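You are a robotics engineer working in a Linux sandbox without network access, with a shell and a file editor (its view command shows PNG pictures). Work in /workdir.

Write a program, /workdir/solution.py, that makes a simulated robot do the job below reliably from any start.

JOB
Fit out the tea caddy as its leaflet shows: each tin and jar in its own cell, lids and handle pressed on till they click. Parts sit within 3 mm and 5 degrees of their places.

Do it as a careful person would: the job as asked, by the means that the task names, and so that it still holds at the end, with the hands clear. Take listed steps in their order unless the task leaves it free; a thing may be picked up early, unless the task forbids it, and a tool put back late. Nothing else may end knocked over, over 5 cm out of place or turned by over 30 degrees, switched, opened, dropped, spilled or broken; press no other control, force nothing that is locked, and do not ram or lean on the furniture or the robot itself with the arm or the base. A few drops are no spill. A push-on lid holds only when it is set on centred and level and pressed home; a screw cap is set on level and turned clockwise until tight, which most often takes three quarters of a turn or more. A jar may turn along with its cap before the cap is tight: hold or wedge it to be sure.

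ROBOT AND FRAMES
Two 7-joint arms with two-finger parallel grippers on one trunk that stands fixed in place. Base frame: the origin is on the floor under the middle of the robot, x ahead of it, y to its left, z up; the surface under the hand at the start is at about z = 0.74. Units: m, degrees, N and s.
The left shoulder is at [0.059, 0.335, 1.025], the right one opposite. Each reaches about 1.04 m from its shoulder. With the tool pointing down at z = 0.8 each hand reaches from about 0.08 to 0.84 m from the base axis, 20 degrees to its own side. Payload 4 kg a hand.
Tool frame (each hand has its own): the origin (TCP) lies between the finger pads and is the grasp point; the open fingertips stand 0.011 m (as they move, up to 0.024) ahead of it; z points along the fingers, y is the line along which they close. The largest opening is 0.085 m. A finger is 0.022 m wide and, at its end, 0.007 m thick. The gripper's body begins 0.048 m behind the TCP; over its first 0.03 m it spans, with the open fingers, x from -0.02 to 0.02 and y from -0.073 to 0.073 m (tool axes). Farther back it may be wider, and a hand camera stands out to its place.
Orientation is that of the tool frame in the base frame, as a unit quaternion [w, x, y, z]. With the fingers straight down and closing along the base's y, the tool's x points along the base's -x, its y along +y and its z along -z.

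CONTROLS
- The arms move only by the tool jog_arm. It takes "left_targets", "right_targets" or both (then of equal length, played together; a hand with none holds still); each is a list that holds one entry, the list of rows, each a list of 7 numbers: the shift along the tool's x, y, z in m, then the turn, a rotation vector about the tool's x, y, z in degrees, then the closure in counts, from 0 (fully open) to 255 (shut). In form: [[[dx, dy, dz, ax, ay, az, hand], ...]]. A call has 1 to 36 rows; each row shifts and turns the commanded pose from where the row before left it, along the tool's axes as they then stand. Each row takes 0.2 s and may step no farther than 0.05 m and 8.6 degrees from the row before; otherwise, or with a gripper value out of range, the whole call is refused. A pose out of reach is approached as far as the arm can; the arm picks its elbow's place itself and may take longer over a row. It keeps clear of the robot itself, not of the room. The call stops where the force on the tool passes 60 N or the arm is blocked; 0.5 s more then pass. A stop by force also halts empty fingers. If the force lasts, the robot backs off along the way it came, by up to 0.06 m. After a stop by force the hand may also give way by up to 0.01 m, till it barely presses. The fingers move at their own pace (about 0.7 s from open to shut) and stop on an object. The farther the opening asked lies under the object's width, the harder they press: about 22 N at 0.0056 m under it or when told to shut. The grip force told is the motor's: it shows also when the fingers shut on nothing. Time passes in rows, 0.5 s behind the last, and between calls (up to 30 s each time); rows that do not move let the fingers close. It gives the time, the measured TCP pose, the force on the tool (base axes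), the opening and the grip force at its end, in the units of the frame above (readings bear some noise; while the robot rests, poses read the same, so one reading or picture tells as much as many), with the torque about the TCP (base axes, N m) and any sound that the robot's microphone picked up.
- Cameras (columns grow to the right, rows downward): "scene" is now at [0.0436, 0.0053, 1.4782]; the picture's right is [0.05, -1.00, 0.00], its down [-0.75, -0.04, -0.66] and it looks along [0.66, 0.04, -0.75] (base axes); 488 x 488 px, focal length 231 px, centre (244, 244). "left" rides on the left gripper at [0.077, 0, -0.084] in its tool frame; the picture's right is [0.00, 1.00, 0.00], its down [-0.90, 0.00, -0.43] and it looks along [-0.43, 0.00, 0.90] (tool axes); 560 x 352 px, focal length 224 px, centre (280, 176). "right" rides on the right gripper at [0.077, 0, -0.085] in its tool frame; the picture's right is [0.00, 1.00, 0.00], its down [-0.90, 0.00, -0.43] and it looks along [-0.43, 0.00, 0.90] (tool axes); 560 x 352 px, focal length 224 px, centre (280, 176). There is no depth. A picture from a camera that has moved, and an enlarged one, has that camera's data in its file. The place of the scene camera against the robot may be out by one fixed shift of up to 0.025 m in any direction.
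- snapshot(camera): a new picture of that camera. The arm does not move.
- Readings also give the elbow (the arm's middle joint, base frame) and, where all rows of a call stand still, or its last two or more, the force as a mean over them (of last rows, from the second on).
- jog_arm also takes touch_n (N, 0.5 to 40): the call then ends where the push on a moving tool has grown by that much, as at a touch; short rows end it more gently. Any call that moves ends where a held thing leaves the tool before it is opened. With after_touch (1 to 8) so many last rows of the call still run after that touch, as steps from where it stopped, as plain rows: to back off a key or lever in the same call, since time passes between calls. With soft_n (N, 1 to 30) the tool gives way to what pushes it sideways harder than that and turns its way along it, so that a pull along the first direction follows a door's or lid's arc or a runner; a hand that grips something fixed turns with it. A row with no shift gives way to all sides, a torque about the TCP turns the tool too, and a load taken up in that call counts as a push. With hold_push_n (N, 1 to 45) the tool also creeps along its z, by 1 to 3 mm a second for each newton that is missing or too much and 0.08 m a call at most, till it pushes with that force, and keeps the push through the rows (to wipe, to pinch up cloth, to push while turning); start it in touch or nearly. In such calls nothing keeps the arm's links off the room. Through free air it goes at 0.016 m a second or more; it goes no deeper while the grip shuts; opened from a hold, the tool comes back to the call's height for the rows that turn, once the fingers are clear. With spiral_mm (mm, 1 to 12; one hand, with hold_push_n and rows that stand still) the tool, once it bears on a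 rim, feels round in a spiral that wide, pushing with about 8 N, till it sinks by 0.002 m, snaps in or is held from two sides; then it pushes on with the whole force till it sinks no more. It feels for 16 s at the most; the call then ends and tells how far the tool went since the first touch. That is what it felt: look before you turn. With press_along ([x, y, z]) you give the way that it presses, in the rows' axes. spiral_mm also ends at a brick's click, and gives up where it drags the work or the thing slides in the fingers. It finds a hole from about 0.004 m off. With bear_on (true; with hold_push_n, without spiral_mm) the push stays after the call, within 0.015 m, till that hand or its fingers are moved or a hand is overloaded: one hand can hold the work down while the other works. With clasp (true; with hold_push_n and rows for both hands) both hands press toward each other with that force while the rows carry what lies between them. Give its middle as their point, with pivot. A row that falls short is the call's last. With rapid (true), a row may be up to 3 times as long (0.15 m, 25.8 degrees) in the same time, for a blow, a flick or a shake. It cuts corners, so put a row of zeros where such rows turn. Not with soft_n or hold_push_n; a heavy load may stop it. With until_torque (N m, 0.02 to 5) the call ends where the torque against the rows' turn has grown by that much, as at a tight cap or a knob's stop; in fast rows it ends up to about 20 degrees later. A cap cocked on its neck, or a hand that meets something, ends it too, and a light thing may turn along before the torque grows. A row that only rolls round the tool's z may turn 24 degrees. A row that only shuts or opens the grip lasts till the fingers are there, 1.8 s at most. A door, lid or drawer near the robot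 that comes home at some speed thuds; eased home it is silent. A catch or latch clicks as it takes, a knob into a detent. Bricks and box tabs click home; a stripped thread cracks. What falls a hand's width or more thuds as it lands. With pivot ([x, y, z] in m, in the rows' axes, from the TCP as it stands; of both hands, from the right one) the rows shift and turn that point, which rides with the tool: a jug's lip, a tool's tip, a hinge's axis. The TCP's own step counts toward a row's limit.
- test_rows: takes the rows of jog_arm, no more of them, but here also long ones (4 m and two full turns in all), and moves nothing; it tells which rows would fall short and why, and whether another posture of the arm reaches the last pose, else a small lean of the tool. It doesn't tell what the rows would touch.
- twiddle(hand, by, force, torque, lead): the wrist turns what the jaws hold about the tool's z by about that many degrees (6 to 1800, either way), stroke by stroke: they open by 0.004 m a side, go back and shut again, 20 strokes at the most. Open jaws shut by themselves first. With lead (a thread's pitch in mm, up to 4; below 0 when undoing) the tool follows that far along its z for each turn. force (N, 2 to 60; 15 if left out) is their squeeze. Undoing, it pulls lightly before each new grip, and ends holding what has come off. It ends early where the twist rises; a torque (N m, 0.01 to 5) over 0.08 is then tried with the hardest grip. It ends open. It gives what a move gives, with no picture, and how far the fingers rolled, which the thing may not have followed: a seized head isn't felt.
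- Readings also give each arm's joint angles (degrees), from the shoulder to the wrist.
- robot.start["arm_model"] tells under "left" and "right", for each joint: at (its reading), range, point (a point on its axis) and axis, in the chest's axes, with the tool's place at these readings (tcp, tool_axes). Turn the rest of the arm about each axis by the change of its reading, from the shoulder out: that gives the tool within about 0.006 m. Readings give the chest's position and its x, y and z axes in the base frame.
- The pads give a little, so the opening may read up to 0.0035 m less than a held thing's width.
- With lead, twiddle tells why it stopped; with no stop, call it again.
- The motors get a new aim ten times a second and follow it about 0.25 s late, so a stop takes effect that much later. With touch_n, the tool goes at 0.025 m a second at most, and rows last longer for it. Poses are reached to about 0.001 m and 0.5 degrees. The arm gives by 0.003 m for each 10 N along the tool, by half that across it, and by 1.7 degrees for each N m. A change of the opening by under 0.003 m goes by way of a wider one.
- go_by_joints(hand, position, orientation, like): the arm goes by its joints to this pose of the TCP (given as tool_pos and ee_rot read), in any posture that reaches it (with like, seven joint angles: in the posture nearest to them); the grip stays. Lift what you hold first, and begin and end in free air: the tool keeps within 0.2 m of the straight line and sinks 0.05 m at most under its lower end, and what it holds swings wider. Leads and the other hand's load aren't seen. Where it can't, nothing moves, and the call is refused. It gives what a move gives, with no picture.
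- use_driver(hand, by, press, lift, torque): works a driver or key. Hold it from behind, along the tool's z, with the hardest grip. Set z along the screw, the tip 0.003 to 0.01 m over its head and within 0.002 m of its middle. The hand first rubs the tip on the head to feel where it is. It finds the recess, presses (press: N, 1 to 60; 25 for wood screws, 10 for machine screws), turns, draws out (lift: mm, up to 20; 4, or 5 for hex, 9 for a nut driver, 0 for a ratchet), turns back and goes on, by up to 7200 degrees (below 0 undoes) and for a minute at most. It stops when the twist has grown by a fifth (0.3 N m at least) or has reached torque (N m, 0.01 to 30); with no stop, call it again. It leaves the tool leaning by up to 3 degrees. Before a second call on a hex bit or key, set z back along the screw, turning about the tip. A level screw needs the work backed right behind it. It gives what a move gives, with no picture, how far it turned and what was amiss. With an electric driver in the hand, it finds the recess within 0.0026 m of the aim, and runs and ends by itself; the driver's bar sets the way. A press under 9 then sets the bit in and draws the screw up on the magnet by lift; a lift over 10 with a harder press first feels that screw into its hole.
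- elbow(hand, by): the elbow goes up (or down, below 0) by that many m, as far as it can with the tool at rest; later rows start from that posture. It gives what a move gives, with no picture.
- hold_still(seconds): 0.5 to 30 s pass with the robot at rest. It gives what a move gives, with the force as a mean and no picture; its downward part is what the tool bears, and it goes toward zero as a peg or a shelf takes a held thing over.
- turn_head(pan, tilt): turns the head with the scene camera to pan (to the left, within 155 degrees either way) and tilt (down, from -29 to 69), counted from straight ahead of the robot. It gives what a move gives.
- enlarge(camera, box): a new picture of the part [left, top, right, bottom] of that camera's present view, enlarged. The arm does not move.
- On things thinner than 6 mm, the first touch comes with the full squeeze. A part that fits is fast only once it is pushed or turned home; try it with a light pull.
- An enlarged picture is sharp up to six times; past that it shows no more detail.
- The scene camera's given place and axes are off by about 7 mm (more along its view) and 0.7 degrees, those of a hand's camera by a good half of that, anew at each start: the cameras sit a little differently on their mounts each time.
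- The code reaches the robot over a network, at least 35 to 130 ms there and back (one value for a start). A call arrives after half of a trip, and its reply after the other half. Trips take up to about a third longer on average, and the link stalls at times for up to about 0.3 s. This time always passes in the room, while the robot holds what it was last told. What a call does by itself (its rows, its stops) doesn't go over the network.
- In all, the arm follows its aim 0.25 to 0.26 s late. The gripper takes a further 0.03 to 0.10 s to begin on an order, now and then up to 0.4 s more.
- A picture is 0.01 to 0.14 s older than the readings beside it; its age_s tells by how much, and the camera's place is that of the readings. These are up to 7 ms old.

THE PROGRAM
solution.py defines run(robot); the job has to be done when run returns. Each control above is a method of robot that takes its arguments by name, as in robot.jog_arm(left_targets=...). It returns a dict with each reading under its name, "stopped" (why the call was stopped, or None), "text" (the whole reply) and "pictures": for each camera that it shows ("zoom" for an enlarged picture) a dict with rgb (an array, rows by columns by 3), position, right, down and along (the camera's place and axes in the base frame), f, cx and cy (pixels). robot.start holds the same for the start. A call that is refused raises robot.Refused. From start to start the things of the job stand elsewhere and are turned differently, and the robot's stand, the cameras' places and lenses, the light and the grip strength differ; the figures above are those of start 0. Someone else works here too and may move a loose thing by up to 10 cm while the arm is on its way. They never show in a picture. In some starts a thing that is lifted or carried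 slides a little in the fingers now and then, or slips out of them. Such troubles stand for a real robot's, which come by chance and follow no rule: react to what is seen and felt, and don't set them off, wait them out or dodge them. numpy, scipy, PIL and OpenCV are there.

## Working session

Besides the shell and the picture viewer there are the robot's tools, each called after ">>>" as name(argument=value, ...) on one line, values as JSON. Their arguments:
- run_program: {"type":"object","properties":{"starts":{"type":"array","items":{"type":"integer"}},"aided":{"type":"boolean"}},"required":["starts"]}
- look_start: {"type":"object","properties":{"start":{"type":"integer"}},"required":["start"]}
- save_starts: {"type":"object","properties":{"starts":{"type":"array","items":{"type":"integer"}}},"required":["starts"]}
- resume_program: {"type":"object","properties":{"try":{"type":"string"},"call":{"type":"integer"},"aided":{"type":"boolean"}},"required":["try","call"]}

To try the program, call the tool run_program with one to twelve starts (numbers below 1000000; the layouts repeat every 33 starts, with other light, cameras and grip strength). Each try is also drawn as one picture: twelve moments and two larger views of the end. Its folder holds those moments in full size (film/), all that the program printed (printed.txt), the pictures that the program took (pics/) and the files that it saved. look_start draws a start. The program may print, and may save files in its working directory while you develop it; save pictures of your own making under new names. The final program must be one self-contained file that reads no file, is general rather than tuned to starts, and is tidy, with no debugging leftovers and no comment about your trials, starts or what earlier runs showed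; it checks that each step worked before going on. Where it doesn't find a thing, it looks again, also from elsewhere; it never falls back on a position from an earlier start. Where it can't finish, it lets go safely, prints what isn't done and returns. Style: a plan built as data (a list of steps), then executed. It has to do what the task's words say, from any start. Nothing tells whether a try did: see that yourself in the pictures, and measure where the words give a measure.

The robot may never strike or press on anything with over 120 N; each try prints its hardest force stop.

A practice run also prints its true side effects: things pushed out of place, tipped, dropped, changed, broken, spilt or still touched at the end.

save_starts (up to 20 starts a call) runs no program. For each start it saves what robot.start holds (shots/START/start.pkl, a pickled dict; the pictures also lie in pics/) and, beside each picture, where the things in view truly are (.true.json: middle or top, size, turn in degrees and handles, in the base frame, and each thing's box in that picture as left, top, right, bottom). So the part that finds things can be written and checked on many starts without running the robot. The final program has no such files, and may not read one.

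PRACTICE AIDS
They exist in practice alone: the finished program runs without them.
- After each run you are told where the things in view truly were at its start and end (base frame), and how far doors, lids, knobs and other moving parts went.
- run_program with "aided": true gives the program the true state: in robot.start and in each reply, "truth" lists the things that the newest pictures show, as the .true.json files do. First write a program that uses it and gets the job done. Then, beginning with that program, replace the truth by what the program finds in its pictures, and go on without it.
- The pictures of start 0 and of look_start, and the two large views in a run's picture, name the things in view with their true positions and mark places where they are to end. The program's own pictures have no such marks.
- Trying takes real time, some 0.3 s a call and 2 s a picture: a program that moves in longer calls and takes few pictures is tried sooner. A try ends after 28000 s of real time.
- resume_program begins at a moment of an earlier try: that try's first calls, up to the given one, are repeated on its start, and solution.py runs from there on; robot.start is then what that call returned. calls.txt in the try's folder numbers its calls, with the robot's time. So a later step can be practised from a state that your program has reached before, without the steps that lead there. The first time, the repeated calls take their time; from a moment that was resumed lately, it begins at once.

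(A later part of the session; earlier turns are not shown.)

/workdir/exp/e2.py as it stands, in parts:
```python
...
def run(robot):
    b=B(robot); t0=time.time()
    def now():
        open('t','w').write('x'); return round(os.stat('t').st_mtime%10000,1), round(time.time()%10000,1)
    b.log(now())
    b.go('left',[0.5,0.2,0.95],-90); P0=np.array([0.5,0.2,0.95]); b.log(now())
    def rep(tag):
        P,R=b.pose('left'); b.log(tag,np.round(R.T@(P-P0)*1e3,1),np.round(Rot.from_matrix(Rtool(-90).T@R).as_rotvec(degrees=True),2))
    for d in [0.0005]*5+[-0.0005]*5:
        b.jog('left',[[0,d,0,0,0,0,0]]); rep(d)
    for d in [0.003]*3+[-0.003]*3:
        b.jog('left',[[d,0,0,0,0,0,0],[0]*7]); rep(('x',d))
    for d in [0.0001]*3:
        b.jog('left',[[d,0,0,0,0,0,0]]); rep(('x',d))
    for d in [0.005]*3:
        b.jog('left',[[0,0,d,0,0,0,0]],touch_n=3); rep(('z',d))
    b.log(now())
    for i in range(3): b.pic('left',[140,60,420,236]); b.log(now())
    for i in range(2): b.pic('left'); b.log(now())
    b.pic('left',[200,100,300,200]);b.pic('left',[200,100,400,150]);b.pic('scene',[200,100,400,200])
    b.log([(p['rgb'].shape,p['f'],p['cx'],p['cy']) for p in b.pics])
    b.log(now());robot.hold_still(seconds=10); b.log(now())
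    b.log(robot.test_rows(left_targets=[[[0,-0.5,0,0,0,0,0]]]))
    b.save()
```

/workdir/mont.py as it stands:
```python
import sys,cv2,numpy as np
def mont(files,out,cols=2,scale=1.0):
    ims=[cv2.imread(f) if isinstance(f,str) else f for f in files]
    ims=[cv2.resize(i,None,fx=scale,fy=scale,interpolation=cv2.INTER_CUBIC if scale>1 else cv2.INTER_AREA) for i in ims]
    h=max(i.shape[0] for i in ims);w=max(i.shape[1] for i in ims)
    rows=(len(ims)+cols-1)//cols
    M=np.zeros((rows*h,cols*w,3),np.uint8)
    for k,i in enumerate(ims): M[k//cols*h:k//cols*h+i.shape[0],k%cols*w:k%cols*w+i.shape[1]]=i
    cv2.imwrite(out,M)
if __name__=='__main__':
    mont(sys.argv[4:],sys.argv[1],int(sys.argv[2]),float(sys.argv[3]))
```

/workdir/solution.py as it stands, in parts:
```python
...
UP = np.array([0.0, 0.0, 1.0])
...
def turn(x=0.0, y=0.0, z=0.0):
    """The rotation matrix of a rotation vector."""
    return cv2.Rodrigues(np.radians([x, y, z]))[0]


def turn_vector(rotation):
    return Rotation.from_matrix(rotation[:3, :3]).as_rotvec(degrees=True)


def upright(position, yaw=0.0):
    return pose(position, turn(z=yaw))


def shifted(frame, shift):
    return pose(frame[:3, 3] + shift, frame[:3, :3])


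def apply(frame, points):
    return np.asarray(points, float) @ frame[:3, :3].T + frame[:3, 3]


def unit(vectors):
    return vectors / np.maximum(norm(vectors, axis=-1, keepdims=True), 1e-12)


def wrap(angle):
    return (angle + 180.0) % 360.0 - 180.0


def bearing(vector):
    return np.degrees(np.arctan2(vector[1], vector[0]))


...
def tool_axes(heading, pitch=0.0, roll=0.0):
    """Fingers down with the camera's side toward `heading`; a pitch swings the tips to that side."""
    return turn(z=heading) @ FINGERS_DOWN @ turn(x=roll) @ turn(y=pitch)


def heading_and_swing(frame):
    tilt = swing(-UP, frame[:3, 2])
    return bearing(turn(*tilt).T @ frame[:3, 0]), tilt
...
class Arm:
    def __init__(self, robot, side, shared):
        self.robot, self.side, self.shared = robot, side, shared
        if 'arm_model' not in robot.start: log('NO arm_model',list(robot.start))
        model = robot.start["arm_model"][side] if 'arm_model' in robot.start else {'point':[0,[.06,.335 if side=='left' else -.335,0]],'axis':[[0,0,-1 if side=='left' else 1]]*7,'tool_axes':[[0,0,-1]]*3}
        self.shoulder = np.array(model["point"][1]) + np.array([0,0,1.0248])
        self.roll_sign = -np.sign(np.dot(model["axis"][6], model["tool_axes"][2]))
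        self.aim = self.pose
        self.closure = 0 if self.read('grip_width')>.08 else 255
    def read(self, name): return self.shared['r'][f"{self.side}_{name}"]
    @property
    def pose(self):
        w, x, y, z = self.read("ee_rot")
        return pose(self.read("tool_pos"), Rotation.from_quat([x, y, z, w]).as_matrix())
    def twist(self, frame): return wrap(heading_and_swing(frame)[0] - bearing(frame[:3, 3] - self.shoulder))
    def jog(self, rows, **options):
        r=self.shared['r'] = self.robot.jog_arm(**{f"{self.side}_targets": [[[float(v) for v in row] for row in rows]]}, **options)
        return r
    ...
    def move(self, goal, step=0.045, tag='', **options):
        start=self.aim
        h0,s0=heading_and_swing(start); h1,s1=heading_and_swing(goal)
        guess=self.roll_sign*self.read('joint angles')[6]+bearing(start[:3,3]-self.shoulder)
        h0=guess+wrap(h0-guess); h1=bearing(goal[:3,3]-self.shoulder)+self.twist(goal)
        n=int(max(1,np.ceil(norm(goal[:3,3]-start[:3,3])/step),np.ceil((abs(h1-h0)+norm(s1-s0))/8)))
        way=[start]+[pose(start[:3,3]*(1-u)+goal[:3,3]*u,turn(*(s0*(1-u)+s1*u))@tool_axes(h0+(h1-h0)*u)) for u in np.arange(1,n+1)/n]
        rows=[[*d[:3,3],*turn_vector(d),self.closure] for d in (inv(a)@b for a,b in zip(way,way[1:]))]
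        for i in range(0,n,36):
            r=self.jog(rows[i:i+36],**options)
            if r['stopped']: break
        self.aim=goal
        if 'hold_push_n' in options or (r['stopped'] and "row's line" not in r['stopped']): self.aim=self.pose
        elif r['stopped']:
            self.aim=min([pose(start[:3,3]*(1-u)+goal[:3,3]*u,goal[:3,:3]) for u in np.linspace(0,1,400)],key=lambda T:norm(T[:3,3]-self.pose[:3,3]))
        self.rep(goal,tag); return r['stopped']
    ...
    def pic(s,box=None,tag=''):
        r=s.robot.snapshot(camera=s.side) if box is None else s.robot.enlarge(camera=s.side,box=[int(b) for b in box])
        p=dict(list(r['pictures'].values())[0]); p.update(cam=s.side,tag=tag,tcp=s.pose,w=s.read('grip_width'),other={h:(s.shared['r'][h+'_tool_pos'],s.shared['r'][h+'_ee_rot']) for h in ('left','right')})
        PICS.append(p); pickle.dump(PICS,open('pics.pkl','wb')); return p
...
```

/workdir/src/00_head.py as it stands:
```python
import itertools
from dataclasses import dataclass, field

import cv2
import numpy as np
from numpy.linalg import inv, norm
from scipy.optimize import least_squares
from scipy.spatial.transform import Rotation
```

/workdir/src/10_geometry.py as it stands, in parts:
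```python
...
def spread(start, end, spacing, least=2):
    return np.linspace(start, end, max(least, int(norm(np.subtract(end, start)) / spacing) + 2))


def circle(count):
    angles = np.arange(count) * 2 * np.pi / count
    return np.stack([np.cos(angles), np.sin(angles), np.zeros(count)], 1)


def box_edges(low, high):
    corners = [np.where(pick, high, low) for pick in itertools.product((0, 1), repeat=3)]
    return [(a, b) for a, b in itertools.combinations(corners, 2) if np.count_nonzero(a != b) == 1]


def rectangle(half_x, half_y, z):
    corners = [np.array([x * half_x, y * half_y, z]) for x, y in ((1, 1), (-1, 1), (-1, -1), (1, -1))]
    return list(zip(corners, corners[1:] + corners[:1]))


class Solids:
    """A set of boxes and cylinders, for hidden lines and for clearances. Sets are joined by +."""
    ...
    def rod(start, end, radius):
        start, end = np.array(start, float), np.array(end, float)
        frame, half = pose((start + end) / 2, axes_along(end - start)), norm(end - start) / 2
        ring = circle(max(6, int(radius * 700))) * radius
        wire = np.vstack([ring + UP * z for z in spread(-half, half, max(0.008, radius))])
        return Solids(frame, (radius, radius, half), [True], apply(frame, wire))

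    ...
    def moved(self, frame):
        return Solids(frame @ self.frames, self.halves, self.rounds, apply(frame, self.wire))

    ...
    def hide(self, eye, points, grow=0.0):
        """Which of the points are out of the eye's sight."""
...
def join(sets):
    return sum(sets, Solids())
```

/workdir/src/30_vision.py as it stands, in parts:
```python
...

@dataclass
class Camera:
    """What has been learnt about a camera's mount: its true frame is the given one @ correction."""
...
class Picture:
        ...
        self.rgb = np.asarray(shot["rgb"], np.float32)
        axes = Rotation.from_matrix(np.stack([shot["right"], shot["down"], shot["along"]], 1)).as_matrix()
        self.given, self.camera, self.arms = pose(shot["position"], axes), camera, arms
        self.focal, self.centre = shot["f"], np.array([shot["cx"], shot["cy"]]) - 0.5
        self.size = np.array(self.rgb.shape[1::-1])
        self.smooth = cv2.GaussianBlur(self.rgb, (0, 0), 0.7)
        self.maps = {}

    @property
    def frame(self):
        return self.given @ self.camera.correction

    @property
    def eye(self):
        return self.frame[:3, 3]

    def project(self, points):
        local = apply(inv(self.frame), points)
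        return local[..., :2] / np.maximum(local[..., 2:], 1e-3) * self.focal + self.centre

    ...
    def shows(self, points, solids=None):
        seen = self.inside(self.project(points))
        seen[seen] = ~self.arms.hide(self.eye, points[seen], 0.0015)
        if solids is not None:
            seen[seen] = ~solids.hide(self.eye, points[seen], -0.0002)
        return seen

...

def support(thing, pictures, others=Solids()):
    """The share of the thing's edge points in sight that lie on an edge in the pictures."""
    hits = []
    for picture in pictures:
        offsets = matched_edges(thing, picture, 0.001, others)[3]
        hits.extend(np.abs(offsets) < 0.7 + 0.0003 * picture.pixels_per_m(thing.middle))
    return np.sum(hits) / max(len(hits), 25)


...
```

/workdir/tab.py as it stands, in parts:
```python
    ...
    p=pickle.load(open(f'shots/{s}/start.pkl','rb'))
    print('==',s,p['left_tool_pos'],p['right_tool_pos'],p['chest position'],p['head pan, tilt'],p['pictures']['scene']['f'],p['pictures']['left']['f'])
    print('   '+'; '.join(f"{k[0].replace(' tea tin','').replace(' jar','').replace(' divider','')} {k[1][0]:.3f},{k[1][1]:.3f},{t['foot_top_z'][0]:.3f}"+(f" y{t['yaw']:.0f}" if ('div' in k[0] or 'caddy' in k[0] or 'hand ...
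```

```bash
cd /workdir && df -h . | tail -1 && cat > src/20_things.py <<'E'


# ---------------------------------------------------------------- the things

TABLE = 0.740
TRAY_FLOOR = 0.005
CADDY_FLOOR, CADDY_RIM = 0.010, 0.0418
CELL_PITCH, SOCKET_X = 0.059, 0.131
HANDLE_BAR = 0.1345


class Kind:
    """A shape, in a frame whose origin is the middle of its foot.

    Its edges are straight lines (start, end), level rings (centre, radius) and the outlines of
    barrels (start, end, radius).
    """

    def __init__(self, solids, lines=(), rings=(), barrels=()):
        self.solids, self.barrels = solids, [(np.array(a), np.array(b), radius) for a, b, radius in barrels]
        self.height = solids.wire[:, 2].max()
        self.fixed = [self.line(a, b) for a, b in lines]
        for centre, radius in rings:
            spokes = circle(max(12, int(radius * 2000)))
            self.fixed.append(np.hstack([centre + spokes * radius, np.cross(UP, spokes)]))

    @staticmethod
    def line(start, end):
        along = np.subtract(end, start)
        ends = spread(start, end, np.clip(norm(along) / 8, 0.003, 0.007))
        return np.hstack([(ends[1:] + ends[:-1]) / 2, np.tile(unit(along), (len(ends) - 1, 1))])

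    def edges(self, eye):
        """Points on the edges as they are for that eye, and the edges' directions there."""
        parts = list(self.fixed)
        for start, end, radius in self.barrels:
            aside = np.cross(unit(end - start), eye - start)
            if norm(aside) > 2 * radius:
                near = radius / norm(aside)
                toward = np.cross(unit(aside), unit(end - start))
                for side in (-1, 1):
                    out = radius * (near * toward + side * np.sqrt(1 - near ** 2) * unit(aside))
                    parts.append(self.line(start + out, end + out))
        return np.hsplit(np.vstack(parts), 2)

    @property
    def outline(self):
        """The edges that are seen from above."""
        points, tangents = self.edges(10 * UP)
        seen = ~self.solids.hide(10 * UP, points + 0.001 * UP, 0.0002) & (np.abs(tangents[:, 2]) < 0.95)
        seen = np.flatnonzero(seen)[::seen.sum() // 100 + 1]
        return points[seen], tangents[seen]


@dataclass(eq=False)
class Thing:
    name: str
    kind: Kind
    frame: np.ndarray

    @property
    def middle(self):
        return apply(self.frame, UP * self.kind.height / 2)

    @property
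    def solids(self):
        return self.kind.solids.moved(self.frame)


def turned_kind(sections, rings):
    """A round thing, from its sections (foot, top, radius) and its rings (height, radius)."""
    barrels = [(UP * foot, UP * top, radius) for foot, top, radius in sections]
    return Kind(join(Solids.rod(*barrel) for barrel in barrels), rings=[(UP * z, r) for z, r in rings], barrels=barrels)


def walls(outer, inner, floor, rim):
    solids = Solids.box((-outer[0], -outer[1], 0), (*outer, floor))
    for side in (-1, 1):
        solids += Solids.box((side * inner[0], -outer[1], 0), (side * outer[0], outer[1], rim))
        solids += Solids.box((-outer[0], side * inner[1], 0), (outer[0], side * outer[1], rim))
    return solids


def caddy_kind():
    outer, inner, slot = (0.124, 0.06525), (0.1155, 0.0565), (0.0031, 0.0042)
    lines = rectangle(*outer, CADDY_RIM) + rectangle(*outer, 0.0025) + rectangle(*inner, CADDY_RIM)
    lines += [(a * [1, 1, 0], a) for a, _ in rectangle(*outer, CADDY_RIM)]
    for x, side, y in itertools.product((-CELL_PITCH, 0, CELL_PITCH), (-1, 1), (-1, 1)):
        lines.append([(x + side * slot[0], y * (inner[1] + depth), CADDY_RIM) for depth in (0, slot[1])])
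    sockets = [((x, 0, 0.014), (x, 0, CADDY_RIM), 0.008) for x in (-SOCKET_X, SOCKET_X)]
    rings = [(top, radius) for _, top, _ in sockets for radius in (0.008, 0.0042)]
    return Kind(walls(outer, inner, CADDY_FLOOR, CADDY_RIM) + join(Solids.rod(*s) for s in sockets), lines, rings)


def divider_kind(length):
    low, high = np.array([-length / 2, -0.0025, 0]), np.array([length / 2, 0.0025, 0.04])
    return Kind(Solids.box(low, high), box_edges(low, high))


def handle_kind():
    bend = 0.025
    barrels = [((-0.05, 0, HANDLE_BAR), (0.05, 0, HANDLE_BAR), 0.010)]
    for side in (-1, 1):
        arc = [(SOCKET_X - bend + bend * np.sin(a), 0, HANDLE_BAR - bend + bend * np.cos(a))
               for a in np.linspace(0, np.pi / 2, 4)]
        way = np.array([(0.05, 0, HANDLE_BAR), *arc, (SOCKET_X, 0, 0)]) * [side, 1, 1]
        barrels += [(a, b, 0.004) for a, b in zip(way, way[1:])]
    return Kind(join(Solids.rod(*barrel) for barrel in barrels), barrels=barrels)


def tray_kind():
    outer, rim = (0.127, 0.150), 0.012
    return Kind(walls(outer, np.subtract(outer, 0.008), TRAY_FLOOR, rim), rectangle(*outer, rim - 0.002))


def leaflet_kind():
    half, depth, height = 0.21, 0.17, 0.24
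    slope = np.degrees(np.arctan2(depth, height))
    length = np.hypot(depth, height)
    face = Solids.box((0, -half, 0), (0.003, half, length)).moved(pose(rotation=turn(y=slope)))
    corners = [(0, -half, 0), (0, half, 0), (depth, half, height), (depth, -half, height)]
    return Kind(face, list(zip(corners, corners[1:] + corners[:1])))


CADDY, HANDLE, TRAY, LEAFLET = caddy_kind(), handle_kind(), tray_kind(), leaflet_kind()
SHORT_DIVIDER, LONG_DIVIDER = divider_kind(0.120), divider_kind(0.238)
TIN = turned_kind([(0, 0.070, 0.0245), (0.070, 0.084, 0.023)], [(0.001, 0.0245), (0.070, 0.0245), (0.084, 0.022)])
JAR = turned_kind([(0, 0.054, 0.0245), (0.054, 0.072, 0.0215)], [(0.001, 0.0245), (0.072, 0.0215), (0.072, 0.014)])
LID = turned_kind([(0, 0.016, 0.0255)], [(0, 0.0255), (0.016, 0.0255)])
E
cat > src/40_robot.py <<'E'


# ---------------------------------------------------------------- the robot

UPPER_ARM, FOREARM, WRIST = 0.4208, 0.3144, 0.3095
FULL_OPENING = 0.085
ROWS_PER_CALL = 36


class Trouble(Exception):
    """A step did not go as planned and has to be tried afresh."""


def finger_tip(opening):
    """How far the fingertips stand ahead of the TCP."""
    return np.sqrt(0.057 ** 2 - (opening / 2 - 0.0055) ** 2) - 0.0324


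@lru_cache(maxsize=None)
def gripper(opening):
    """The hand with its camera and wrist, in the tool frame."""
    half, tip = opening / 2, finger_tip(opening)

    def link(start, end, half_width, radius):
        along = np.subtract(end, start)
        solid = Solids.box((-half_width, -radius, -radius / 2), (half_width, radius, norm(along) + radius / 2))
        return solid.moved(pose((0, *start), turn(x=-np.degrees(np.arctan2(*along)))))

    knuckle = (0.057 + 0.13 * half, -0.055 - 0.63 * half)
    finger = (Solids.box((-0.011, half, tip), (0.011, half + 0.007, tip - 0.0375))
              + Solids.box((-0.0075, half + 0.007, tip - 0.004), (0.0075, half + 0.014, tip - 0.04))
              + Solids.box((-0.0135, half + 0.004, tip - 0.037), (0.0135, half + 0.03, tip - 0.053))
              + link((half + 0.026, tip - 0.046), knuckle, 0.016, 0.007)
              + link(knuckle, (0.031, -0.085), 0.012, 0.007)
              + link((half + 0.007, tip - 0.04), (0.013, -0.077), 0.0195, 0.005))
    return (finger + finger.moved(upright((0, 0, 0), 180))
            + Solids.box((-0.02, -0.022, -0.048), (0.02, 0.022, -0.078))
            + Solids.box((-0.03, -0.042, -0.074), (0.03, 0.042, -0.098))
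            + Solids.box((-0.058, -0.019, -0.078), (-0.03, 0.019, -0.116))
            + Solids.box((0.061, -0.013, -0.087), (0.097, 0.013, -0.11))
            + Solids.box((0.035, -0.045, -0.134), (0.082, 0.045, -0.163))
            + Solids.rod((0, 0, -0.09), (0, 0, -0.15), 0.038)
            + Solids.rod((0, 0, -0.15), (0, 0, -WRIST - 0.045), 0.046))


class Arm:
    def __init__(self, rig, side):
        self.rig, self.side = rig, side
        self.sign = 1 if side == "left" else -1
        self.shoulder = np.add(rig.readings["chest position"], rig.readings["arm_model"][side]["point"][1])
        self.aim, self.closure = self.pose, 0
        self.camera = Camera(side, rig.readings["pictures"][side], self.pose, (0.005,) * 3 + (0.5,) * 3)
        self.held, self.hold = None, None

    def read(self, name):
        return self.rig.readings[f"{self.side}_{name}"]

    @property
    def pose(self):
        return pose(self.read("tool_pos"), Rotation.from_quat(np.roll(self.read("ee_rot"), -1)).as_matrix())

    @property
    def solids(self):
        wrist, elbow = apply(self.pose, -WRIST * UP), self.read("elbow")
        return (gripper(round(float(self.read("grip_width")), 3)).moved(self.pose)
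                + Solids.rod(self.shoulder, elbow, 0.055) + Solids.rod(elbow, wrist, 0.055))

    def joints(self, frame):
        """The joint angles for a pose with the elbow straight up, signed as for the right arm."""
        wrist = apply(frame, -WRIST * UP) - self.shoulder
        span = np.clip(norm(wrist), UPPER_ARM - FOREARM + 1e-6, UPPER_ARM + FOREARM - 1e-6)
        rise = np.degrees(np.arcsin(unit(wrist)[2]))
        at_shoulder, at_wrist = (np.degrees(np.arccos((span ** 2 + a ** 2 - b ** 2) / (2 * span * a)))
                                 for a, b in ((UPPER_ARM, FOREARM), (FOREARM, UPPER_ARM)))
        forearm = turn(z=bearing(wrist)) @ turn(y=90 - rise + at_wrist)
        hand = forearm.T @ frame[:3, :3]
        roll, bend = bearing(hand[:, 2]), np.degrees(np.arccos(np.clip(hand[2, 2], -1, 1)))
        twist = np.degrees(np.arctan2(-hand[2, 1], hand[2, 0]))
        return np.array([bearing(wrist), 90 - rise - at_shoulder, 0, at_shoulder + at_wrist, roll, bend, twist])

    def reaches(self, frame):
        azimuth, _, _, elbow, roll, bend, twist = self.joints(frame)
        return (22 < elbow < 130 and abs(roll) < 95 and 20 < bend < 108 and abs(twist) < 135
                and -70 < azimuth * self.sign < 40)

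    def way_to(self, goal, step):
        """Poses on the straight way from the present aim to the goal, turning the way the wrist allows."""
        start = self.aim
        (heading, tilt), (end_heading, end_tilt) = heading_and_swing(start), heading_and_swing(goal)
        sweep = wrap(end_heading - heading)
        here, there = self.joints(start), self.joints(goal)
        twist = -self.sign * self.read("joint angles")[6]
        winding = (there[0] + there[6]) - (here[0] + twist + wrap(here[6] - twist))
        sweep += 360 * np.round((winding - sweep) / 360)
        count = max(norm(goal[:3, 3] - start[:3, 3]) / step, (abs(sweep) + norm(end_tilt - tilt)) / 8)
        return [pose(start[:3, 3] + share * (goal - start)[:3, 3],
                     turn(*(tilt + share * (end_tilt - tilt))) @ tool_axes(heading + share * sweep))
                for share in np.linspace(0, 1, int(count) + 2)]

    def targets(self, way):
        steps = (inv(a) @ b for a, b in zip(way, way[1:]))
        rows = [[*step[:3, 3].tolist(), *turn_vector(step).tolist(), self.closure] for step in steps]
        return {f"{self.side}_targets": [rows]}

    def follow(self, way, **options):
        """Goes along the poses. Tells whether a touch ended the way, and keeps track of the commanded pose."""
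        for first in range(0, len(way) - 1, ROWS_PER_CALL):
            part = way[first:first + ROWS_PER_CALL + 1]
            reply = self.rig.call("jog_arm", **self.targets(part), **options)
            stop, self.aim = reply["stopped"] or "", self.pose
            if any("out of reach" in key for key in reply):
                raise Trouble(f"the {self.side} arm fell short")
            if "touch_n" in options and "row's line" in stop:
                start, along = part[0][:3, 3], unit((part[-1] - part[0])[:3, 3])
                self.aim = pose(start + along * ((self.pose[:3, 3] - start) @ along), part[-1][:3, :3])
                return True
            if stop:
                raise Trouble(f"the {self.side} arm was stopped: {stop}")
            if "hold_push_n" not in options:
                self.aim = part[-1]
        return False

    def move(self, goal, step=0.04):
        """A move through free air. What is left of the way shows how far the tracked aim is off."""
        self.follow(self.way_to(goal, step))
        self.aim = pose(goal[:3, 3] + 0.4 * (self.pose - goal)[:3, 3],
                        turn(*0.4 * turn_vector(self.pose @ inv(goal))) @ goal[:3, :3])

    def feel(self, goal, force, step=0.004):
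        return self.follow(self.way_to(goal, step), touch_n=force)

    def cross(self, goal):
        """A long move, by the joints where rows would run into a joint's limit."""
        way = self.way_to(goal, 0.045)
        trial = self.rig.call("test_rows", **self.targets(way[:-1:len(way) // ROWS_PER_CALL + 1] + [goal]))
        if any("fall short" in key for key in trial):
            like = self.joints(goal) * np.where(np.arange(7) % 2, 1, -self.sign)
            self.rig.call("go_by_joints", hand=self.side, position=goal[:3, 3].tolist(), like=like.tolist(),
                          orientation=np.roll(Rotation.from_matrix(goal[:3, :3]).as_quat(), 1).tolist())
            self.aim = self.pose
        self.move(goal, 0.045)

    def grip(self, opening):
        self.closure = int(np.interp(opening, [0, 0.0185, 0.049, 0.0686, FULL_OPENING], [255, 200, 110, 50, 0]))
        self.follow([self.aim, self.aim])


class Rig:
    """The robot with its latest readings."""

    def __init__(self, robot):
        self.robot, self.readings, self.sounds = robot, dict(robot.start), []
        self.arms = self.left, self.right = Arm(self, "left"), Arm(self, "right")
        self.head = Camera("scene", self.readings["pictures"]["scene"], pose(), (0.02,) * 3 + (0.8,) * 3)

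    def call(self, control, **arguments):
        try:
            reply = getattr(self.robot, control)(**arguments)
        except self.robot.Refused as refusal:
            raise Trouble(f"{control} was refused: {refusal}")
        self.readings.update(reply)
        if reply.get("heard"):
            self.sounds.append(str(reply["heard"]))
        for arm in self.arms:
            if arm.held:
                arm.held.frame = arm.pose @ arm.hold
        return reply

    def look(self, arm, points, margin=0.01):
        """A picture by that arm's camera, or by the head's, enlarged to the points."""
        camera, carrier = (arm.camera, arm.pose) if arm else (self.head, pose())
        box = camera.box_round(apply(inv(carrier), points), margin)
        reply = self.call("enlarge", camera=camera.name, box=box) if box else self.call("snapshot", camera=camera.name)
        return Picture(*reply["pictures"].values(), camera, join(arm.solids for arm in self.arms))
E
python3 - <<'E'
import re
s=open('src/30_vision.py').read()
old=s[s.index('@dataclass\nclass Camera'):s.index('    @property\n    def frame(self):')]
new='''def shot_frame(shot):
    axes = np.stack([shot["right"], shot["down"], shot["along"]], 1)
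    return pose(shot["position"], Rotation.from_matrix(axes).as_matrix())


class Camera:
    """A camera on its carrier. Its true frame is the given one @ correction; `doubt` bounds that."""

    def __init__(self, name, shot, carrier, doubt):
        self.name, self.doubt, self.correction = name, doubt, pose()
        self.mount, self.focal = inv(carrier) @ shot_frame(shot), shot["f"]
        self.size = np.array(np.shape(shot["rgb"])[1::-1])

    def box_round(self, points, margin):
        """The part of the view that holds the points, given in the carrier's frame; None for all of it."""
        local = apply(inv(self.mount @ self.correction), points).reshape(-1, 3)
        scale = self.focal / np.maximum(local[:, 2:], 0.02)
        low, high = (np.clip(pick((local[:, :2] + side * margin) * scale, 0) + self.size / 2, 0, self.size)
                     for pick, side in ((np.min, -1), (np.max, 1)))
        half = self.size / 2 * max(*(high - low) / self.size, 1 / 6)
        centre = np.clip((low + high) / 2, half, self.size - half)
        return np.rint([*centre - half, *centre + half]).astype(int).tolist() if half[0] < 0.45 * self.size[0] else None


class Picture:
    def __init__(self, shot, camera, arms):
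        self.rgb = np.asarray(shot["rgb"], np.float32)
        self.given, self.camera, self.arms = shot_frame(shot), camera, arms
        self.focal, self.centre = shot["f"], np.array([shot["cx"], shot["cy"]]) - 0.5
        self.size = np.array(self.rgb.shape[1::-1])
        self.smooth = cv2.GaussianBlur(self.rgb, (0, 0), 0.7)
        self.maps = {}

'''
open('src/30_vision.py','w').write(s.replace(old,new))
s=open('src/00_head.py').read().replace("from dataclasses import dataclass, field\n","from dataclasses import dataclass\nfrom functools import lru_cache\n").replace("from scipy.optimize import least_squares\n","from scipy.optimize import linear_sum_assignment\n")
open('src/00_head.py','w').write(s)
E
mkdir -p dev && cat > dev/rec.py <<'E'

# ---- development wrapper
import pickle, time as _time, os as _os
LOG=open('log.txt','w')
def log(*a): print(*a,file=LOG,flush=True)
class Recorder:
    def __init__(s,robot):
        s.robot=robot; s.start=robot.start; s.Refused=robot.Refused; s.n=0; s.f=open('calls.pkl','wb'); s.dump('start',{},robot.start)
    def dump(s,name,kw,r):
        if isinstance(r,dict):
            r=dict(r); r['pictures']={k:{a:b for a,b in v.items() if a!='rgb'} for k,v in (r.get('pictures') or {}).items()}
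        pickle.dump((s.n,name,kw,r),s.f); s.f.flush()
    def __getattr__(s,name):
        def f(**kw):
            s.n+=1
            try: r=getattr(s.robot,name)(**kw)
            except s.Refused as e:
                s.dump(name,kw,str(e)); log(s.n,name,'REFUSED',e); raise
            s.dump(name,kw,r); describe(s.n,name,kw,r); return r
        return f
def describe(n,name,kw,r):
    side='left' if 'left_targets' in kw else 'right' if 'right_targets' in kw else kw.get('hand')
    extra={k:str(v)[:150] for k,v in r.items() if not k.startswith(('left_','right_','chest','head','time_s','text','pictures','truth','left joints','right joints','stopped','stops')) and v}
    opt={k:v for k,v in kw.items() if k in('touch_n','hold_push_n','camera','soft_n')}
    if name=='test_rows':
        if any('short' in k for k in extra): log(n,name,extra)
    elif side: log(n,r.get('time_s'),name[:3],side[0],len(kw.get(side+'_targets',[[]])[0]),opt or '',r[side+'_tool_pos'],'F',r[side+'_force'],'w',r[side+'_grip_width'],(r['stopped'] or '')[28:70],extra or '')
    else: log(n,name,opt,extra or '')
_run=run
def run(robot): _run(Recorder(robot))
E
cat > lib.py <<'E'
"""offline access to the source parts and to recorded runs"""
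import glob,pickle,os,json,sys
_src=''.join(open(f).read() for f in sorted(glob.glob('/workdir/src/*.py')))
open('/tmp/_lib_src.py','w').write(_src)
exec(compile(_src,'/tmp/_lib_src.py','exec'))
from mont import mont
np.set_printoptions(precision=4,suppress=True,linewidth=170)
def rundir(r): return r if os.path.isdir(str(r)) else glob.glob(f'/workdir/runs/{int(r):03d}_*')[0]
def calls(r):
    d=rundir(r); f=open(d+'/calls.pkl','rb'); out=[]
    while True:
        try: out.append(pickle.load(f))
        except EOFError: return out
def with_rgb(d,n,r):
    r=dict(r); r['pictures']={k:dict(v,rgb=cv2.imread(f'{d}/pics/{n:03d}_{k}.png')[:,:,::-1].copy()) for k,v in r['pictures'].items()}; return r
class Done(BaseException): pass
class Replay:
    class Refused(Exception): pass
    def __init__(s,r,stop=None):
        s.d=rundir(r); s.c=calls(r); s.n=0; s.stop=stop; s.start=with_rgb(s.d,0,s.c[0][3])
    def __getattr__(s,name):
        def f(**kw):
            s.n+=1
            if s.n>=len(s.c) or (s.stop and s.n>s.stop): raise Done('end')
            n,nm,k,r=s.c[s.n]
            if nm!=name and {nm,name}!={'snapshot','enlarge'}: raise Done(f'diverged at {n}: {nm} vs {name}')
            if isinstance(r,str): raise s.Refused(r)
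            return with_rgb(s.d,n,r)
        return f
def pictures(r):
    """rig and {call: Picture}"""
    rp=Replay(r); rig=Rig(rp); P={}
    for n,name,kw,rep in rp.c[1:]:
        if isinstance(rep,str): continue
        rig.readings.update(rep)
        if name in('snapshot','enlarge'):
            cam={'left':rig.left.camera,'right':rig.right.camera,'scene':rig.head}[kw['camera']]
            P[n]=Picture(*with_rgb(rp.d,n,rep)['pictures'].values(),cam,join(a.solids for a in rig.arms)); P[n].tool={a.side:a.pose for a in rig.arms}; P[n].n=n
    return rig,P
def draw(p,things=(),scale=1,others=Solids(),gamma=1,arms=False,label=None,dots=True):
    im=np.uint8((p.rgb[:,:,::-1]/255)**gamma*255); im=cv2.resize(im,None,fx=scale,fy=scale,interpolation=cv2.INTER_CUBIC)
    def dot(u,c):
        u=np.rint((u+.5)*scale-.5).astype(int)
        if 0<=u[0]<im.shape[1] and 0<=u[1]<im.shape[0]: im[u[1]:u[1]+1+(scale>1.5),u[0]:u[0]+1+(scale>1.5)]=c
    for t in things:
        pts,_=t.kind.edges(apply(inv(t.frame),p.eye)); W=apply(t.frame,pts); W=W[p.shows(W,others+join(o.solids for o in things))]
        for u in p.project(W): dot(u,(0,255,0))
        if label and len(W): cv2.putText(im,t.name[:7],tuple(int(x) for x in p.project(t.middle)*scale),0,.4,(255,0,255))
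    if arms:
        W=p.arms.wire; W=W[apply(inv(p.frame),W)[:,2]>.01]
        for u in p.project(W): dot(u,(255,255,0))
    cv2.putText(im,str(getattr(p,'n','')),(3,16),0,.55,(255,255,0),1)
    return im
E
cat > dev/x1.py <<'E'

def view(arm,X,heading,pitch,dist):
    R=tool_axes(heading,pitch); return pose(np.array(X)-R@(np.array([0.077,0,-0.084])+dist*np.array([-.35,0,.937])),R)
def run(robot):
    rig=Rig(robot); L,R=rig.arms
    def go(a,T):
        log('model',a.joints(T).round(0),a.reaches(T)); a.cross(T); log('real ',a.read('joint angles'))
    PL,PR=pose([.36,.48,1.07],tool_axes(90)),pose([.35,-.5,1.05],tool_axes(-90))
    go(R,PR); go(L,PL)
    for y in (-.33,0.05,.42): rig.look(None,[[.4,y-.2,.74],[.4,y+.2,.74],[.95,y,.9]])
    C=Thing('caddy',CADDY,upright([.468,.1123,.74],-170.23))
    def calib(a):
        b=bearing(C.middle-a.shoulder)
        for h,p,d in ((-100,0,.25),(-30,20,.3),(40,0,.22),(110,0,.3)):
            go(a,view(a,C.middle,b+h,p,d)); rig.look(a,C.solids.wire)
    calib(L)
    for h,p in ((-90,0),(0,35),(60,10)):
        go(L,view(L,[.66,.41,.8],h,p,.3)); rig.look(L,[[.5,.25,.74],[.77,.57,.9],[.5,.57,.74],[.77,.25,.9]])
    go(L,pose([.62,.15,1.05],tool_axes(0,45))); rig.look(L,[[.77,-.15,.74],[.77,.32,.74],[.95,-.15,1.],[.95,.32,1.]])
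    go(L,pose([.62,.35,1.05],tool_axes(-30,45))); rig.look(L,[[.77,-.15,.74],[.77,.32,.74],[.95,-.15,1.],[.95,.32,1.]])
    go(L,PL); calib(R)
    for X in ([.425,-.081,.79],[.546,-.156,.785],[.446,-.188,.75]):
        for h,p in ((-40,-25),(60,20),(130,-15)):
            go(R,view(R,X,h,p,.24)); rig.look(R,[X],.05)
    for h,p in ((0,25),(90,0)):
        go(R,view(R,[.64,-.22,.75],h,p,.35)); rig.look(R,[[.5,-.38,.74],[.78,-.06,.74],[.5,-.06,.74],[.78,-.38,.74]])
    go(R,PR)
    G=pose([0.74,0.41,0.8805],tool_axes(-90)); L.grip(.045)
    go(L,shifted(G,UP*.08)); L.move(shifted(G,UP*.04)); rig.look(L,[[.74,.41,.88]],.2); L.feel(shifted(G,UP*.008),5); L.grip(0)
    O=inv(L.pose)@upright([.74,.41,.8805],-90); O[1,3]=0
    L.move(shifted(L.aim,UP*.05),.005); rig.look(L,[[.74,.41,.88]],.2)
    T=C.frame@upright([0,0,.2],180)@inv(O)
    go(L,shifted(T,UP*.04)); L.move(T,.02); rig.look(L,[[.74,.41,.88]],2)
    rig.look(None,C.solids.wire,.08)
    X=apply(C.frame,[-.131,0,.07])
    go(R,view(R,X,70,70,.3)); rig.look(R,[X],.04); rig.look(R,[X],.3)
E
cat src/*.py dev/x1.py dev/rec.py > solution.py; python3 -c "
from lib import *
print(len(CADDY.outline[0]),len(TIN.outline[0]),len(HANDLE.outline[0]),len(gripper(.05).wire))
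p=pickle.load(open('shots/0/start.pkl','rb'))
class R: start=p
rig=Rig(R)
for a in rig.arms: print(a.joints(a.pose),a.read('joint angles'))
"
```

```text
/dev/vda        252G  1.6G   80G   2% /
98 93 0 1374
[-20.5328  27.1111   0.      81.4472   0.      71.4416 159.4672] [-5.6, 33.3, -43.4, 80.8, 23.0, 74.8, 141.0]
[  14.1819   21.8738    0.       89.1721   -0.0301   68.843  -165.8073] [-23.6, 34.1, -61.3, 88.4, 30.5, 75.7, 138.8]
```

```bash
cd /workdir && python3 - <<'E'
s=open('src/40_robot.py').read()
s=s.replace("roll, bend = bearing(hand[:, 2]),","roll, bend = -bearing(hand[:, 2]),").replace("twist = np.degrees(np.arctan2(-hand[2, 1], hand[2, 0]))\n        return np.array([bearing(wrist), 90 - rise - at_shoulder, 0, at_shoulder + at_wrist, roll, bend, twist])","return np.array([bearing(wrist), 90 - rise - at_shoulder, 0, at_shoulder + at_wrist, roll, bend, bearing(hand[2])])")
open('src/40_robot.py','w').write(s)
s=open('src/20_things.py').read()
s=s.replace("""        seen = ~self.solids.hide(10 * UP, points + 0.001 * UP, 0.0002) & (np.abs(tangents[:, 2]) < 0.95)
""","""        seen = ~self.solids.hide(10 * UP, points, -0.0002) & (points[:, 2] > self.height / 2) & (abs(tangents[:, 2]) < 0.95)
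""").replace("The edges that are seen from above.","The upper edges, which are seen from all round.")
open('src/20_things.py','w').write(s)
E
cat src/*.py dev/x1.py dev/rec.py > solution.py; python3 -c "
from lib import *
print(len(CADDY.outline[0]),len(TIN.outline[0]),len(HANDLE.outline[0]),len(gripper(.05).wire))
p=pickle.load(open('shots/0/start.pkl','rb'))
class R: start=p
rig=Rig(R)
for a in rig.arms: print(a.joints(a.pose),a.read('joint angles'))
"
```

```text
98 93 53 1374
[ -20.5328   27.1111    0.       81.4472   -0.       71.4416 -159.4672] [-5.6, 33.3, -43.4, 80.8, 23.0, 74.8, 141.0]
[ 14.1819  21.8738   0.      89.1721   0.0301  68.843  165.8073] [-23.6, 34.1, -61.3, 88.4, 30.5, 75.7, 138.8]
```

>>> run_program(starts=[0])

```text
start 0: the program ran to its end; ended at 148 s after 101 calls; force stops 0; side effects: caddy handle0 is still touched; picture: runs/012_start0/film.png
truly, at the start (base frame, m): tea caddy middle [0.468, 0.113, 0.761], turned -170.0 degrees; short divider middle [0.605, 0.47, 0.766], turned 0.0 degrees; short divider middle [0.605, 0.41, 0.766], turned 0.0 degrees; short divider middle [0.605, 0.35, 0.766], turned 0.0 degrees; long divider middle [0.699, 0.41, 0.766], turned -90.0 degrees; black tea tin middle [0.644, -0.305, 0.787], turned -26.0 degrees; green tea tin middle [0.425, -0.081, 0.782], turned -51.0 degrees; mint tea tin middle [0.691, -0.447, 0.782], turned 108.0 degrees; lemon tea tin middle [0.919, -0.171, 0.782], turned 112.0 degrees; coffee jar middle [0.546, -0.156, 0.781], turned 118.0 degrees; cocoa jar middle [0.789, -0.376, 0.776], turned 76.0 degrees; sugar jar middle [0.65, -0.173, 0.781], turned 21.0 degrees; honey jar middle [0.839, -0.284, 0.776], turned -118.0 degrees; tin lid middle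 [0.446, -0.188, 0.748], turned -102.0 degrees; tin lid middle [0.682, -0.004, 0.748], turned 134.0 degrees; tin lid middle [0.56, -0.256, 0.753], turned 90.0 degrees
truly, at the end (base frame, m): tea caddy middle [0.468, 0.113, 0.761], turned -170.0 degrees; short divider middle [0.605, 0.47, 0.766], turned 0.0 degrees; short divider middle [0.605, 0.41, 0.766], turned 0.0 degrees; short divider middle [0.605, 0.35, 0.766], turned 0.0 degrees; long divider middle [0.699, 0.41, 0.766], turned -90.0 degrees; green tea tin middle [0.425, -0.081, 0.782], turned -51.0 degrees; lemon tea tin middle [0.919, -0.171, 0.782], turned 112.0 degrees; coffee jar middle [0.546, -0.156, 0.781], turned 118.0 degrees; cocoa jar middle [0.789, -0.376, 0.776], turned 76.0 degrees; sugar jar middle [0.65, -0.173, 0.781], turned 21.0 degrees; honey jar middle [0.839, -0.284, 0.776], turned -118.0 degrees; tin lid middle [0.446, -0.188, 0.748], turned -102.0 degrees; tin lid middle [0.682, -0.004, 0.748], turned 134.0 degrees; tin lid middle [0.56, -0.256, 0.753], turned 90.0 degrees; tin lid middle [0.412, -0.363, 0.748], turned -77.0 degrees; caddy handle middle [0.467, 0.114, 0.875], turned 10.0 degrees
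```

```bash
cd /workdir && cut -c1-170 runs/012_start0/log.txt | grep -v enlarge | head -150; ls runs/012_start0/pics | head -8; python3 - <<'E'
from lib import *
rig,P=pictures(12)
mont([draw(p,arms=False) for p in P.values()],'v/a.png',6,.55)
print(list(P))
E
```

```text
model [-29.   4.   0. 101.  -0.  74. -61.] True
2 7.5 jog r 34  [0.3508, -0.4997, 1.0508] F [-0.1, -0.4, 0.3] w 0.0852  
real  [-36.3, 4.9, -6.4, 100.6, 0.6, 74.6, -60.4]
model [26.  4.  0. 98. -0. 78. 64.] True
4 14.9 jog l 34  [0.3591, 0.4801, 1.0716] F [-0.9, 0.0, 0.4] w 0.0854  
real  [-19.4, 3.3, 8.1, 98.4, -0.6, 78.1, -62.5]
model [-30.  29.   0.  95.  -0.  56. -99.] True
9 21.6 jog l 28  [0.4625, 0.1035, 0.9108] F [-0.1, -0.2, 0.1] w 0.0854  
real  [5.1, 34.0, -37.6, 94.2, 23.1, 60.0, 79.0]
model [-16.  13.   0. 114.  21.  40. -57.] True
12 24.7 jog l 12  [0.4466, 0.1479, 0.956] F [0.4, 0.0, -1.0] w 0.0854  
real  [-10.7, 15.4, -31.9, 113.3, -7.1, 38.1, 44.6]
model [-29.  31.   0.  97.  -0.  52.  40.] True
15 27.8 jog l 12  [0.4669, 0.1119, 0.8831] F [0.5, 0.9, -0.6] w 0.0854  
real  [25.7, 30.8, -3.2, 97.2, 1.8, 52.1, -40.9]
model [-25.  25.   0.  92.  -0.  64. 107.] True
18 30.4 jog l 9  [0.4717, 0.1398, 0.9586] F [0.6, 0.3, -0.4] w 0.0854  
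real  [35.3, 24.2, 15.2, 93.0, -6.8, 63.6, -99.8]
model [  4.  43.   0.  51.  -0.  86. -94.] True
21 35.7 jog l 22  [0.6585, 0.3819, 0.9969] F [-0.4, -0.5, -1.0] w 0.0854  
real  [-13.1, 44.6, -20.0, 51.2, 13.9, 86.0, 87.6]
model [ 13.  14.   0. 116.  25.  17. -35.] False
24 39.9 jog l 16  [0.5705, 0.4101, 0.9787] F [-0.4, 0.1, -0.6] w 0.0854  
real  [-22.8, 14.3, -11.2, 115.8, -15.5, 16.2, 26.1]
model [ 2. 38.  0. 61. -9. 75. 60.] True
27 43.0 jog l 12  [0.6568, 0.4039, 0.999] F [0.0, -0.3, -0.3] w 0.0854  
real  [6.9, 38.7, 20.2, 61.8, -4.6, 75.0, -50.6]
model [-28.  16.   0. 104. -49.  27.  67.] True
30 46.4 jog l 13  [0.6207, 0.1501, 1.0505] F [-0.3, -0.6, -0.2] w 0.0854  
real  [45.3, 16.3, 22.5, 105.3, 34.5, 21.5, -54.0]
model [ 18.  17.   0. 104.  55.  40. -86.] True
33 49.2 jog l 7  [0.6179, 0.3515, 1.0506] F [-0.5, 0.4, 0.1] w 0.0854  
real  [-63.9, 30.6, -65.5, 102.7, 0.0, 26.3, 40.9]
model [26.  4.  0. 98. -0. 78. 64.] True
36 54.1 jog l 21  [0.3617, 0.4797, 1.0705] F [0.0, 0.7, 1.2] w 0.0854  
real  [-55.6, 5.6, -31.6, 97.0, 2.7, 78.2, -66.6]
model [ 46.  46.   0.  61.  -0.  73. -99.] True
38 58.6 jog r 15  [0.4737, 0.0995, 0.9121] F [1.3, -0.4, -0.5] w 0.0852  
real  [32.4, 48.8, -30.7, 62.6, 23.6, 74.3, -113.1]
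model [ 56.  29.   0.  88.  17.  48. -48.] True
41 62.5 jog r 12  [0.4278, 0.101, 0.9555] F [-0.4, -0.4, -0.8] w 0.0852  
real  [30.7, 35.2, -41.8, 88.2, 45.4, 57.4, -69.7]
model [47. 48.  0. 63. -0. 69. 40.] True
44 65.8 jog r 12  [0.4677, 0.1135, 0.8821] F [-0.1, -0.2, 0.7] w 0.0852  
real  [24.9, 59.4, -57.3, 62.7, 47.4, 79.8, 12.9]
model [ 50.  43.   0.  58.  -0.  79. 107.] True
47 68.4 jog r 9  [0.4428, 0.1238, 0.9581] F [-0.3, -0.2, -0.1] w 0.0852  
real  [25.7, 58.9, -71.5, 57.5, 54.5, 92.9, 79.0]
model [ 14.  38.   0.  82. -21.  76. -46.] True
50 74.8 jog r 28  [0.4741, -0.1228, 0.9155] F [0.1, -0.6, 0.7] w 0.0852  
real  [-8.5, 44.5, -39.8, 81.7, 4.2, 72.7, -66.6]
model [ 23.  13.   0. 121. -23.  32.  55.] True
53 78.9 jog r 17  [0.4042, -0.1171, 0.9251] F [-1.0, -0.2, -0.6] w 0.0852  
real  [-29.1, 28.8, -70.6, 120.5, 34.7, 34.5, -1.2]
model [50. 27.  0. 97. 17. 60. 70.] True
56 82.2 jog r 13  [0.3975, -0.0478, 0.9239] F [0.1, 0.1, 0.5] w 0.0852  
real  [12.0, 43.0, -64.5, 96.5, 51.6, 79.3, 39.8]
model [  5.  53.   0.  52. -17.  93. -43.] True
59 88.3 jog r 27  [0.5966, -0.1978, 0.91] F [0.4, 0.2, -0.5] w 0.0852  
real  [-7.9, 57.1, -33.3, 51.9, 7.1, 91.1, -56.1]
model [  7.  24.   0. 105. -24.  41.  70.] True
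62 92.5 jog r 17  [0.5259, -0.1923, 0.9192] F [0.7, 0.2, 0.1] w 0.0852  
real  [-34.2, 40.5, -64.6, 103.9, 34.1, 43.7, 19.0]
model [34. 32.  0. 89. 18. 58. 87.] True
65 95.8 jog r 13  [0.5189, -0.1228, 0.9194] F [0.6, -0.3, 0.6] w 0.0852  
real  [-0.2, 46.7, -61.4, 88.3, 55.8, 78.6, 58.6]
model [  2.  42.   0.  83. -17.  74. -35.] True
68 101.9 jog r 27  [0.497, -0.2308, 0.8755] F [0.0, -1.3, 0.9] w 0.0852  
real  [-16.3, 46.3, -31.9, 82.9, 3.6, 72.0, -51.9]
model [  3.  17.   0. 126. -34.  30.  85.] True
71 106.0 jog r 17  [0.4245, -0.2241, 0.8855] F [1.1, 0.9, -0.5] w 0.0852  
real  [-44.8, 33.2, -66.0, 124.6, 33.3, 29.6, 19.0]
model [ 38.  24.   0. 112.  21.  46.  77.] True
74 109.4 jog r 13  [0.4179, -0.1552, 0.8851] F [-0.1, -0.3, -0.3] w 0.0852  
real  [-3.2, 38.8, -61.6, 111.1, 54.5, 66.0, 45.0]
model [ 16.  18.   0. 101.  11.  37. -24.] True
77 113.9 jog r 19  [0.5793, -0.2199, 0.9901] F [0.3, -0.7, -0.4] w 0.0852  
real  [-12.1, 22.6, -38.2, 100.4, 34.7, 42.3, -43.2]
model [15. 44.  0. 51. -0. 85. 75.] True
80 117.7 jog r 15  [0.6392, -0.1756, 0.9933] F [0.3, -0.2, 0.6] w 0.0852  
real  [-4.4, 52.6, -56.4, 50.8, 41.3, 92.7, 54.4]
model [-29.   4.   0. 101.  -0.  74. -61.] True
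83 123.0 jog r 23  [0.3491, -0.4996, 1.0485] F [-0.1, 0.3, 0.0] w 0.0852  
real  [-50.5, 5.4, -21.6, 100.9, 1.8, 74.1, -61.6]
84 124.2 jog l 1  [0.3621, 0.4797, 1.0704] F [0.5, 0.4, 0.1] w 0.0451  
model [  6.  63.   0.  17.  -0. 100. -96.] False
86 129.5 jog l 23  [0.7397, 0.4085, 0.9578] F [0.2, 0.5, 0.5] w 0.0451  
real  [-11.9, 67.2, -52.8, 15.6, 48.9, 103.1, 89.3]
87 130.5 jog l 1  [0.74, 0.4104, 0.9186] F [-0.5, -0.4, -1.1] w 0.0451  
88 snapshot {'camera': 'left'} 
89 132.7 jog l 8 {'touch_n': 5} [0.74, 0.4102, 0.8877] F [-0.6, -0.2, 0.0] w 0.0451  
90 133.9 jog l 1  [0.7398, 0.4104, 0.8881] F [-0.2, -1.0, 0.2] w 0.0196  
91 136.7 jog l 11  [0.7402, 0.4098, 0.9373] F [0.6, 0.6, -0.6] w 0.0196  
92 snapshot {'camera': 'left'} 
model [-29.  24.   0.  87.  -0.  69.  38.] True
94 140.1 jog l 13  [0.467, 0.1131, 0.9874] F [-0.2, 0.7, -0.8] w 0.0196  
real  [9.6, 26.5, -28.1, 86.6, 13.1, 70.4, -49.4]
95 141.2 jog l 2  [0.4667, 0.1124, 0.9455] F [-0.4, 0.1, -1.3] w 0.0196  
96 snapshot {'camera': 'left'} 
model [   5.   46.    0.  120. -109.   65.  166.] False
99 147.8 jog r 29  [0.5377, -0.0305, 0.9012] F [0.7, 0.3, 0.0] w 0.0852  
real  [-38.4, 78.8, -72.5, 118.6, 0.3, -7.8, 85.1]
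101 snapshot {'camera': 'right'} 
000_left.json
000_left.png
000_right.json
000_right.png
000_scene.json
000_scene.png
007_zoom.json
007_zoom.png[ WARN:0@0.411] global loadsave.cpp:275 findDecoder imread_('/workdir/runs/012_start0/pics/005_zoom.png'): can't open/read file: check file path/integrity
Traceback (most recent call last):
  File "<stdin>", line 2, in <module>
  File "/workdir/lib.py", line 38, in pictures
    P[n]=Picture(*with_rgb(rp.d,n,rep)['pictures'].values(),cam,join(a.solids for a in rig.arms)); P[n].tool={a.side:a.pose for a in rig.arms}; P[n].n=n
                  ~~~~~~~~^^^^^^^^^^^^
  File "/workdir/lib.py", line 15, in with_rgb
    r=dict(r); r['pictures']={k:dict(v,rgb=cv2.imread(f'{d}/pics/{n:03d}_{k}.png')[:,:,::-1].copy()) for k,v in r['pictures'].items()}; return r
                                           ~~~~~~~~~~~~~~~~~~~~~~~~~~~~~~~~~~~~~~~^^^^^^^^^^
TypeError: 'NoneType' object is not subscriptable
```

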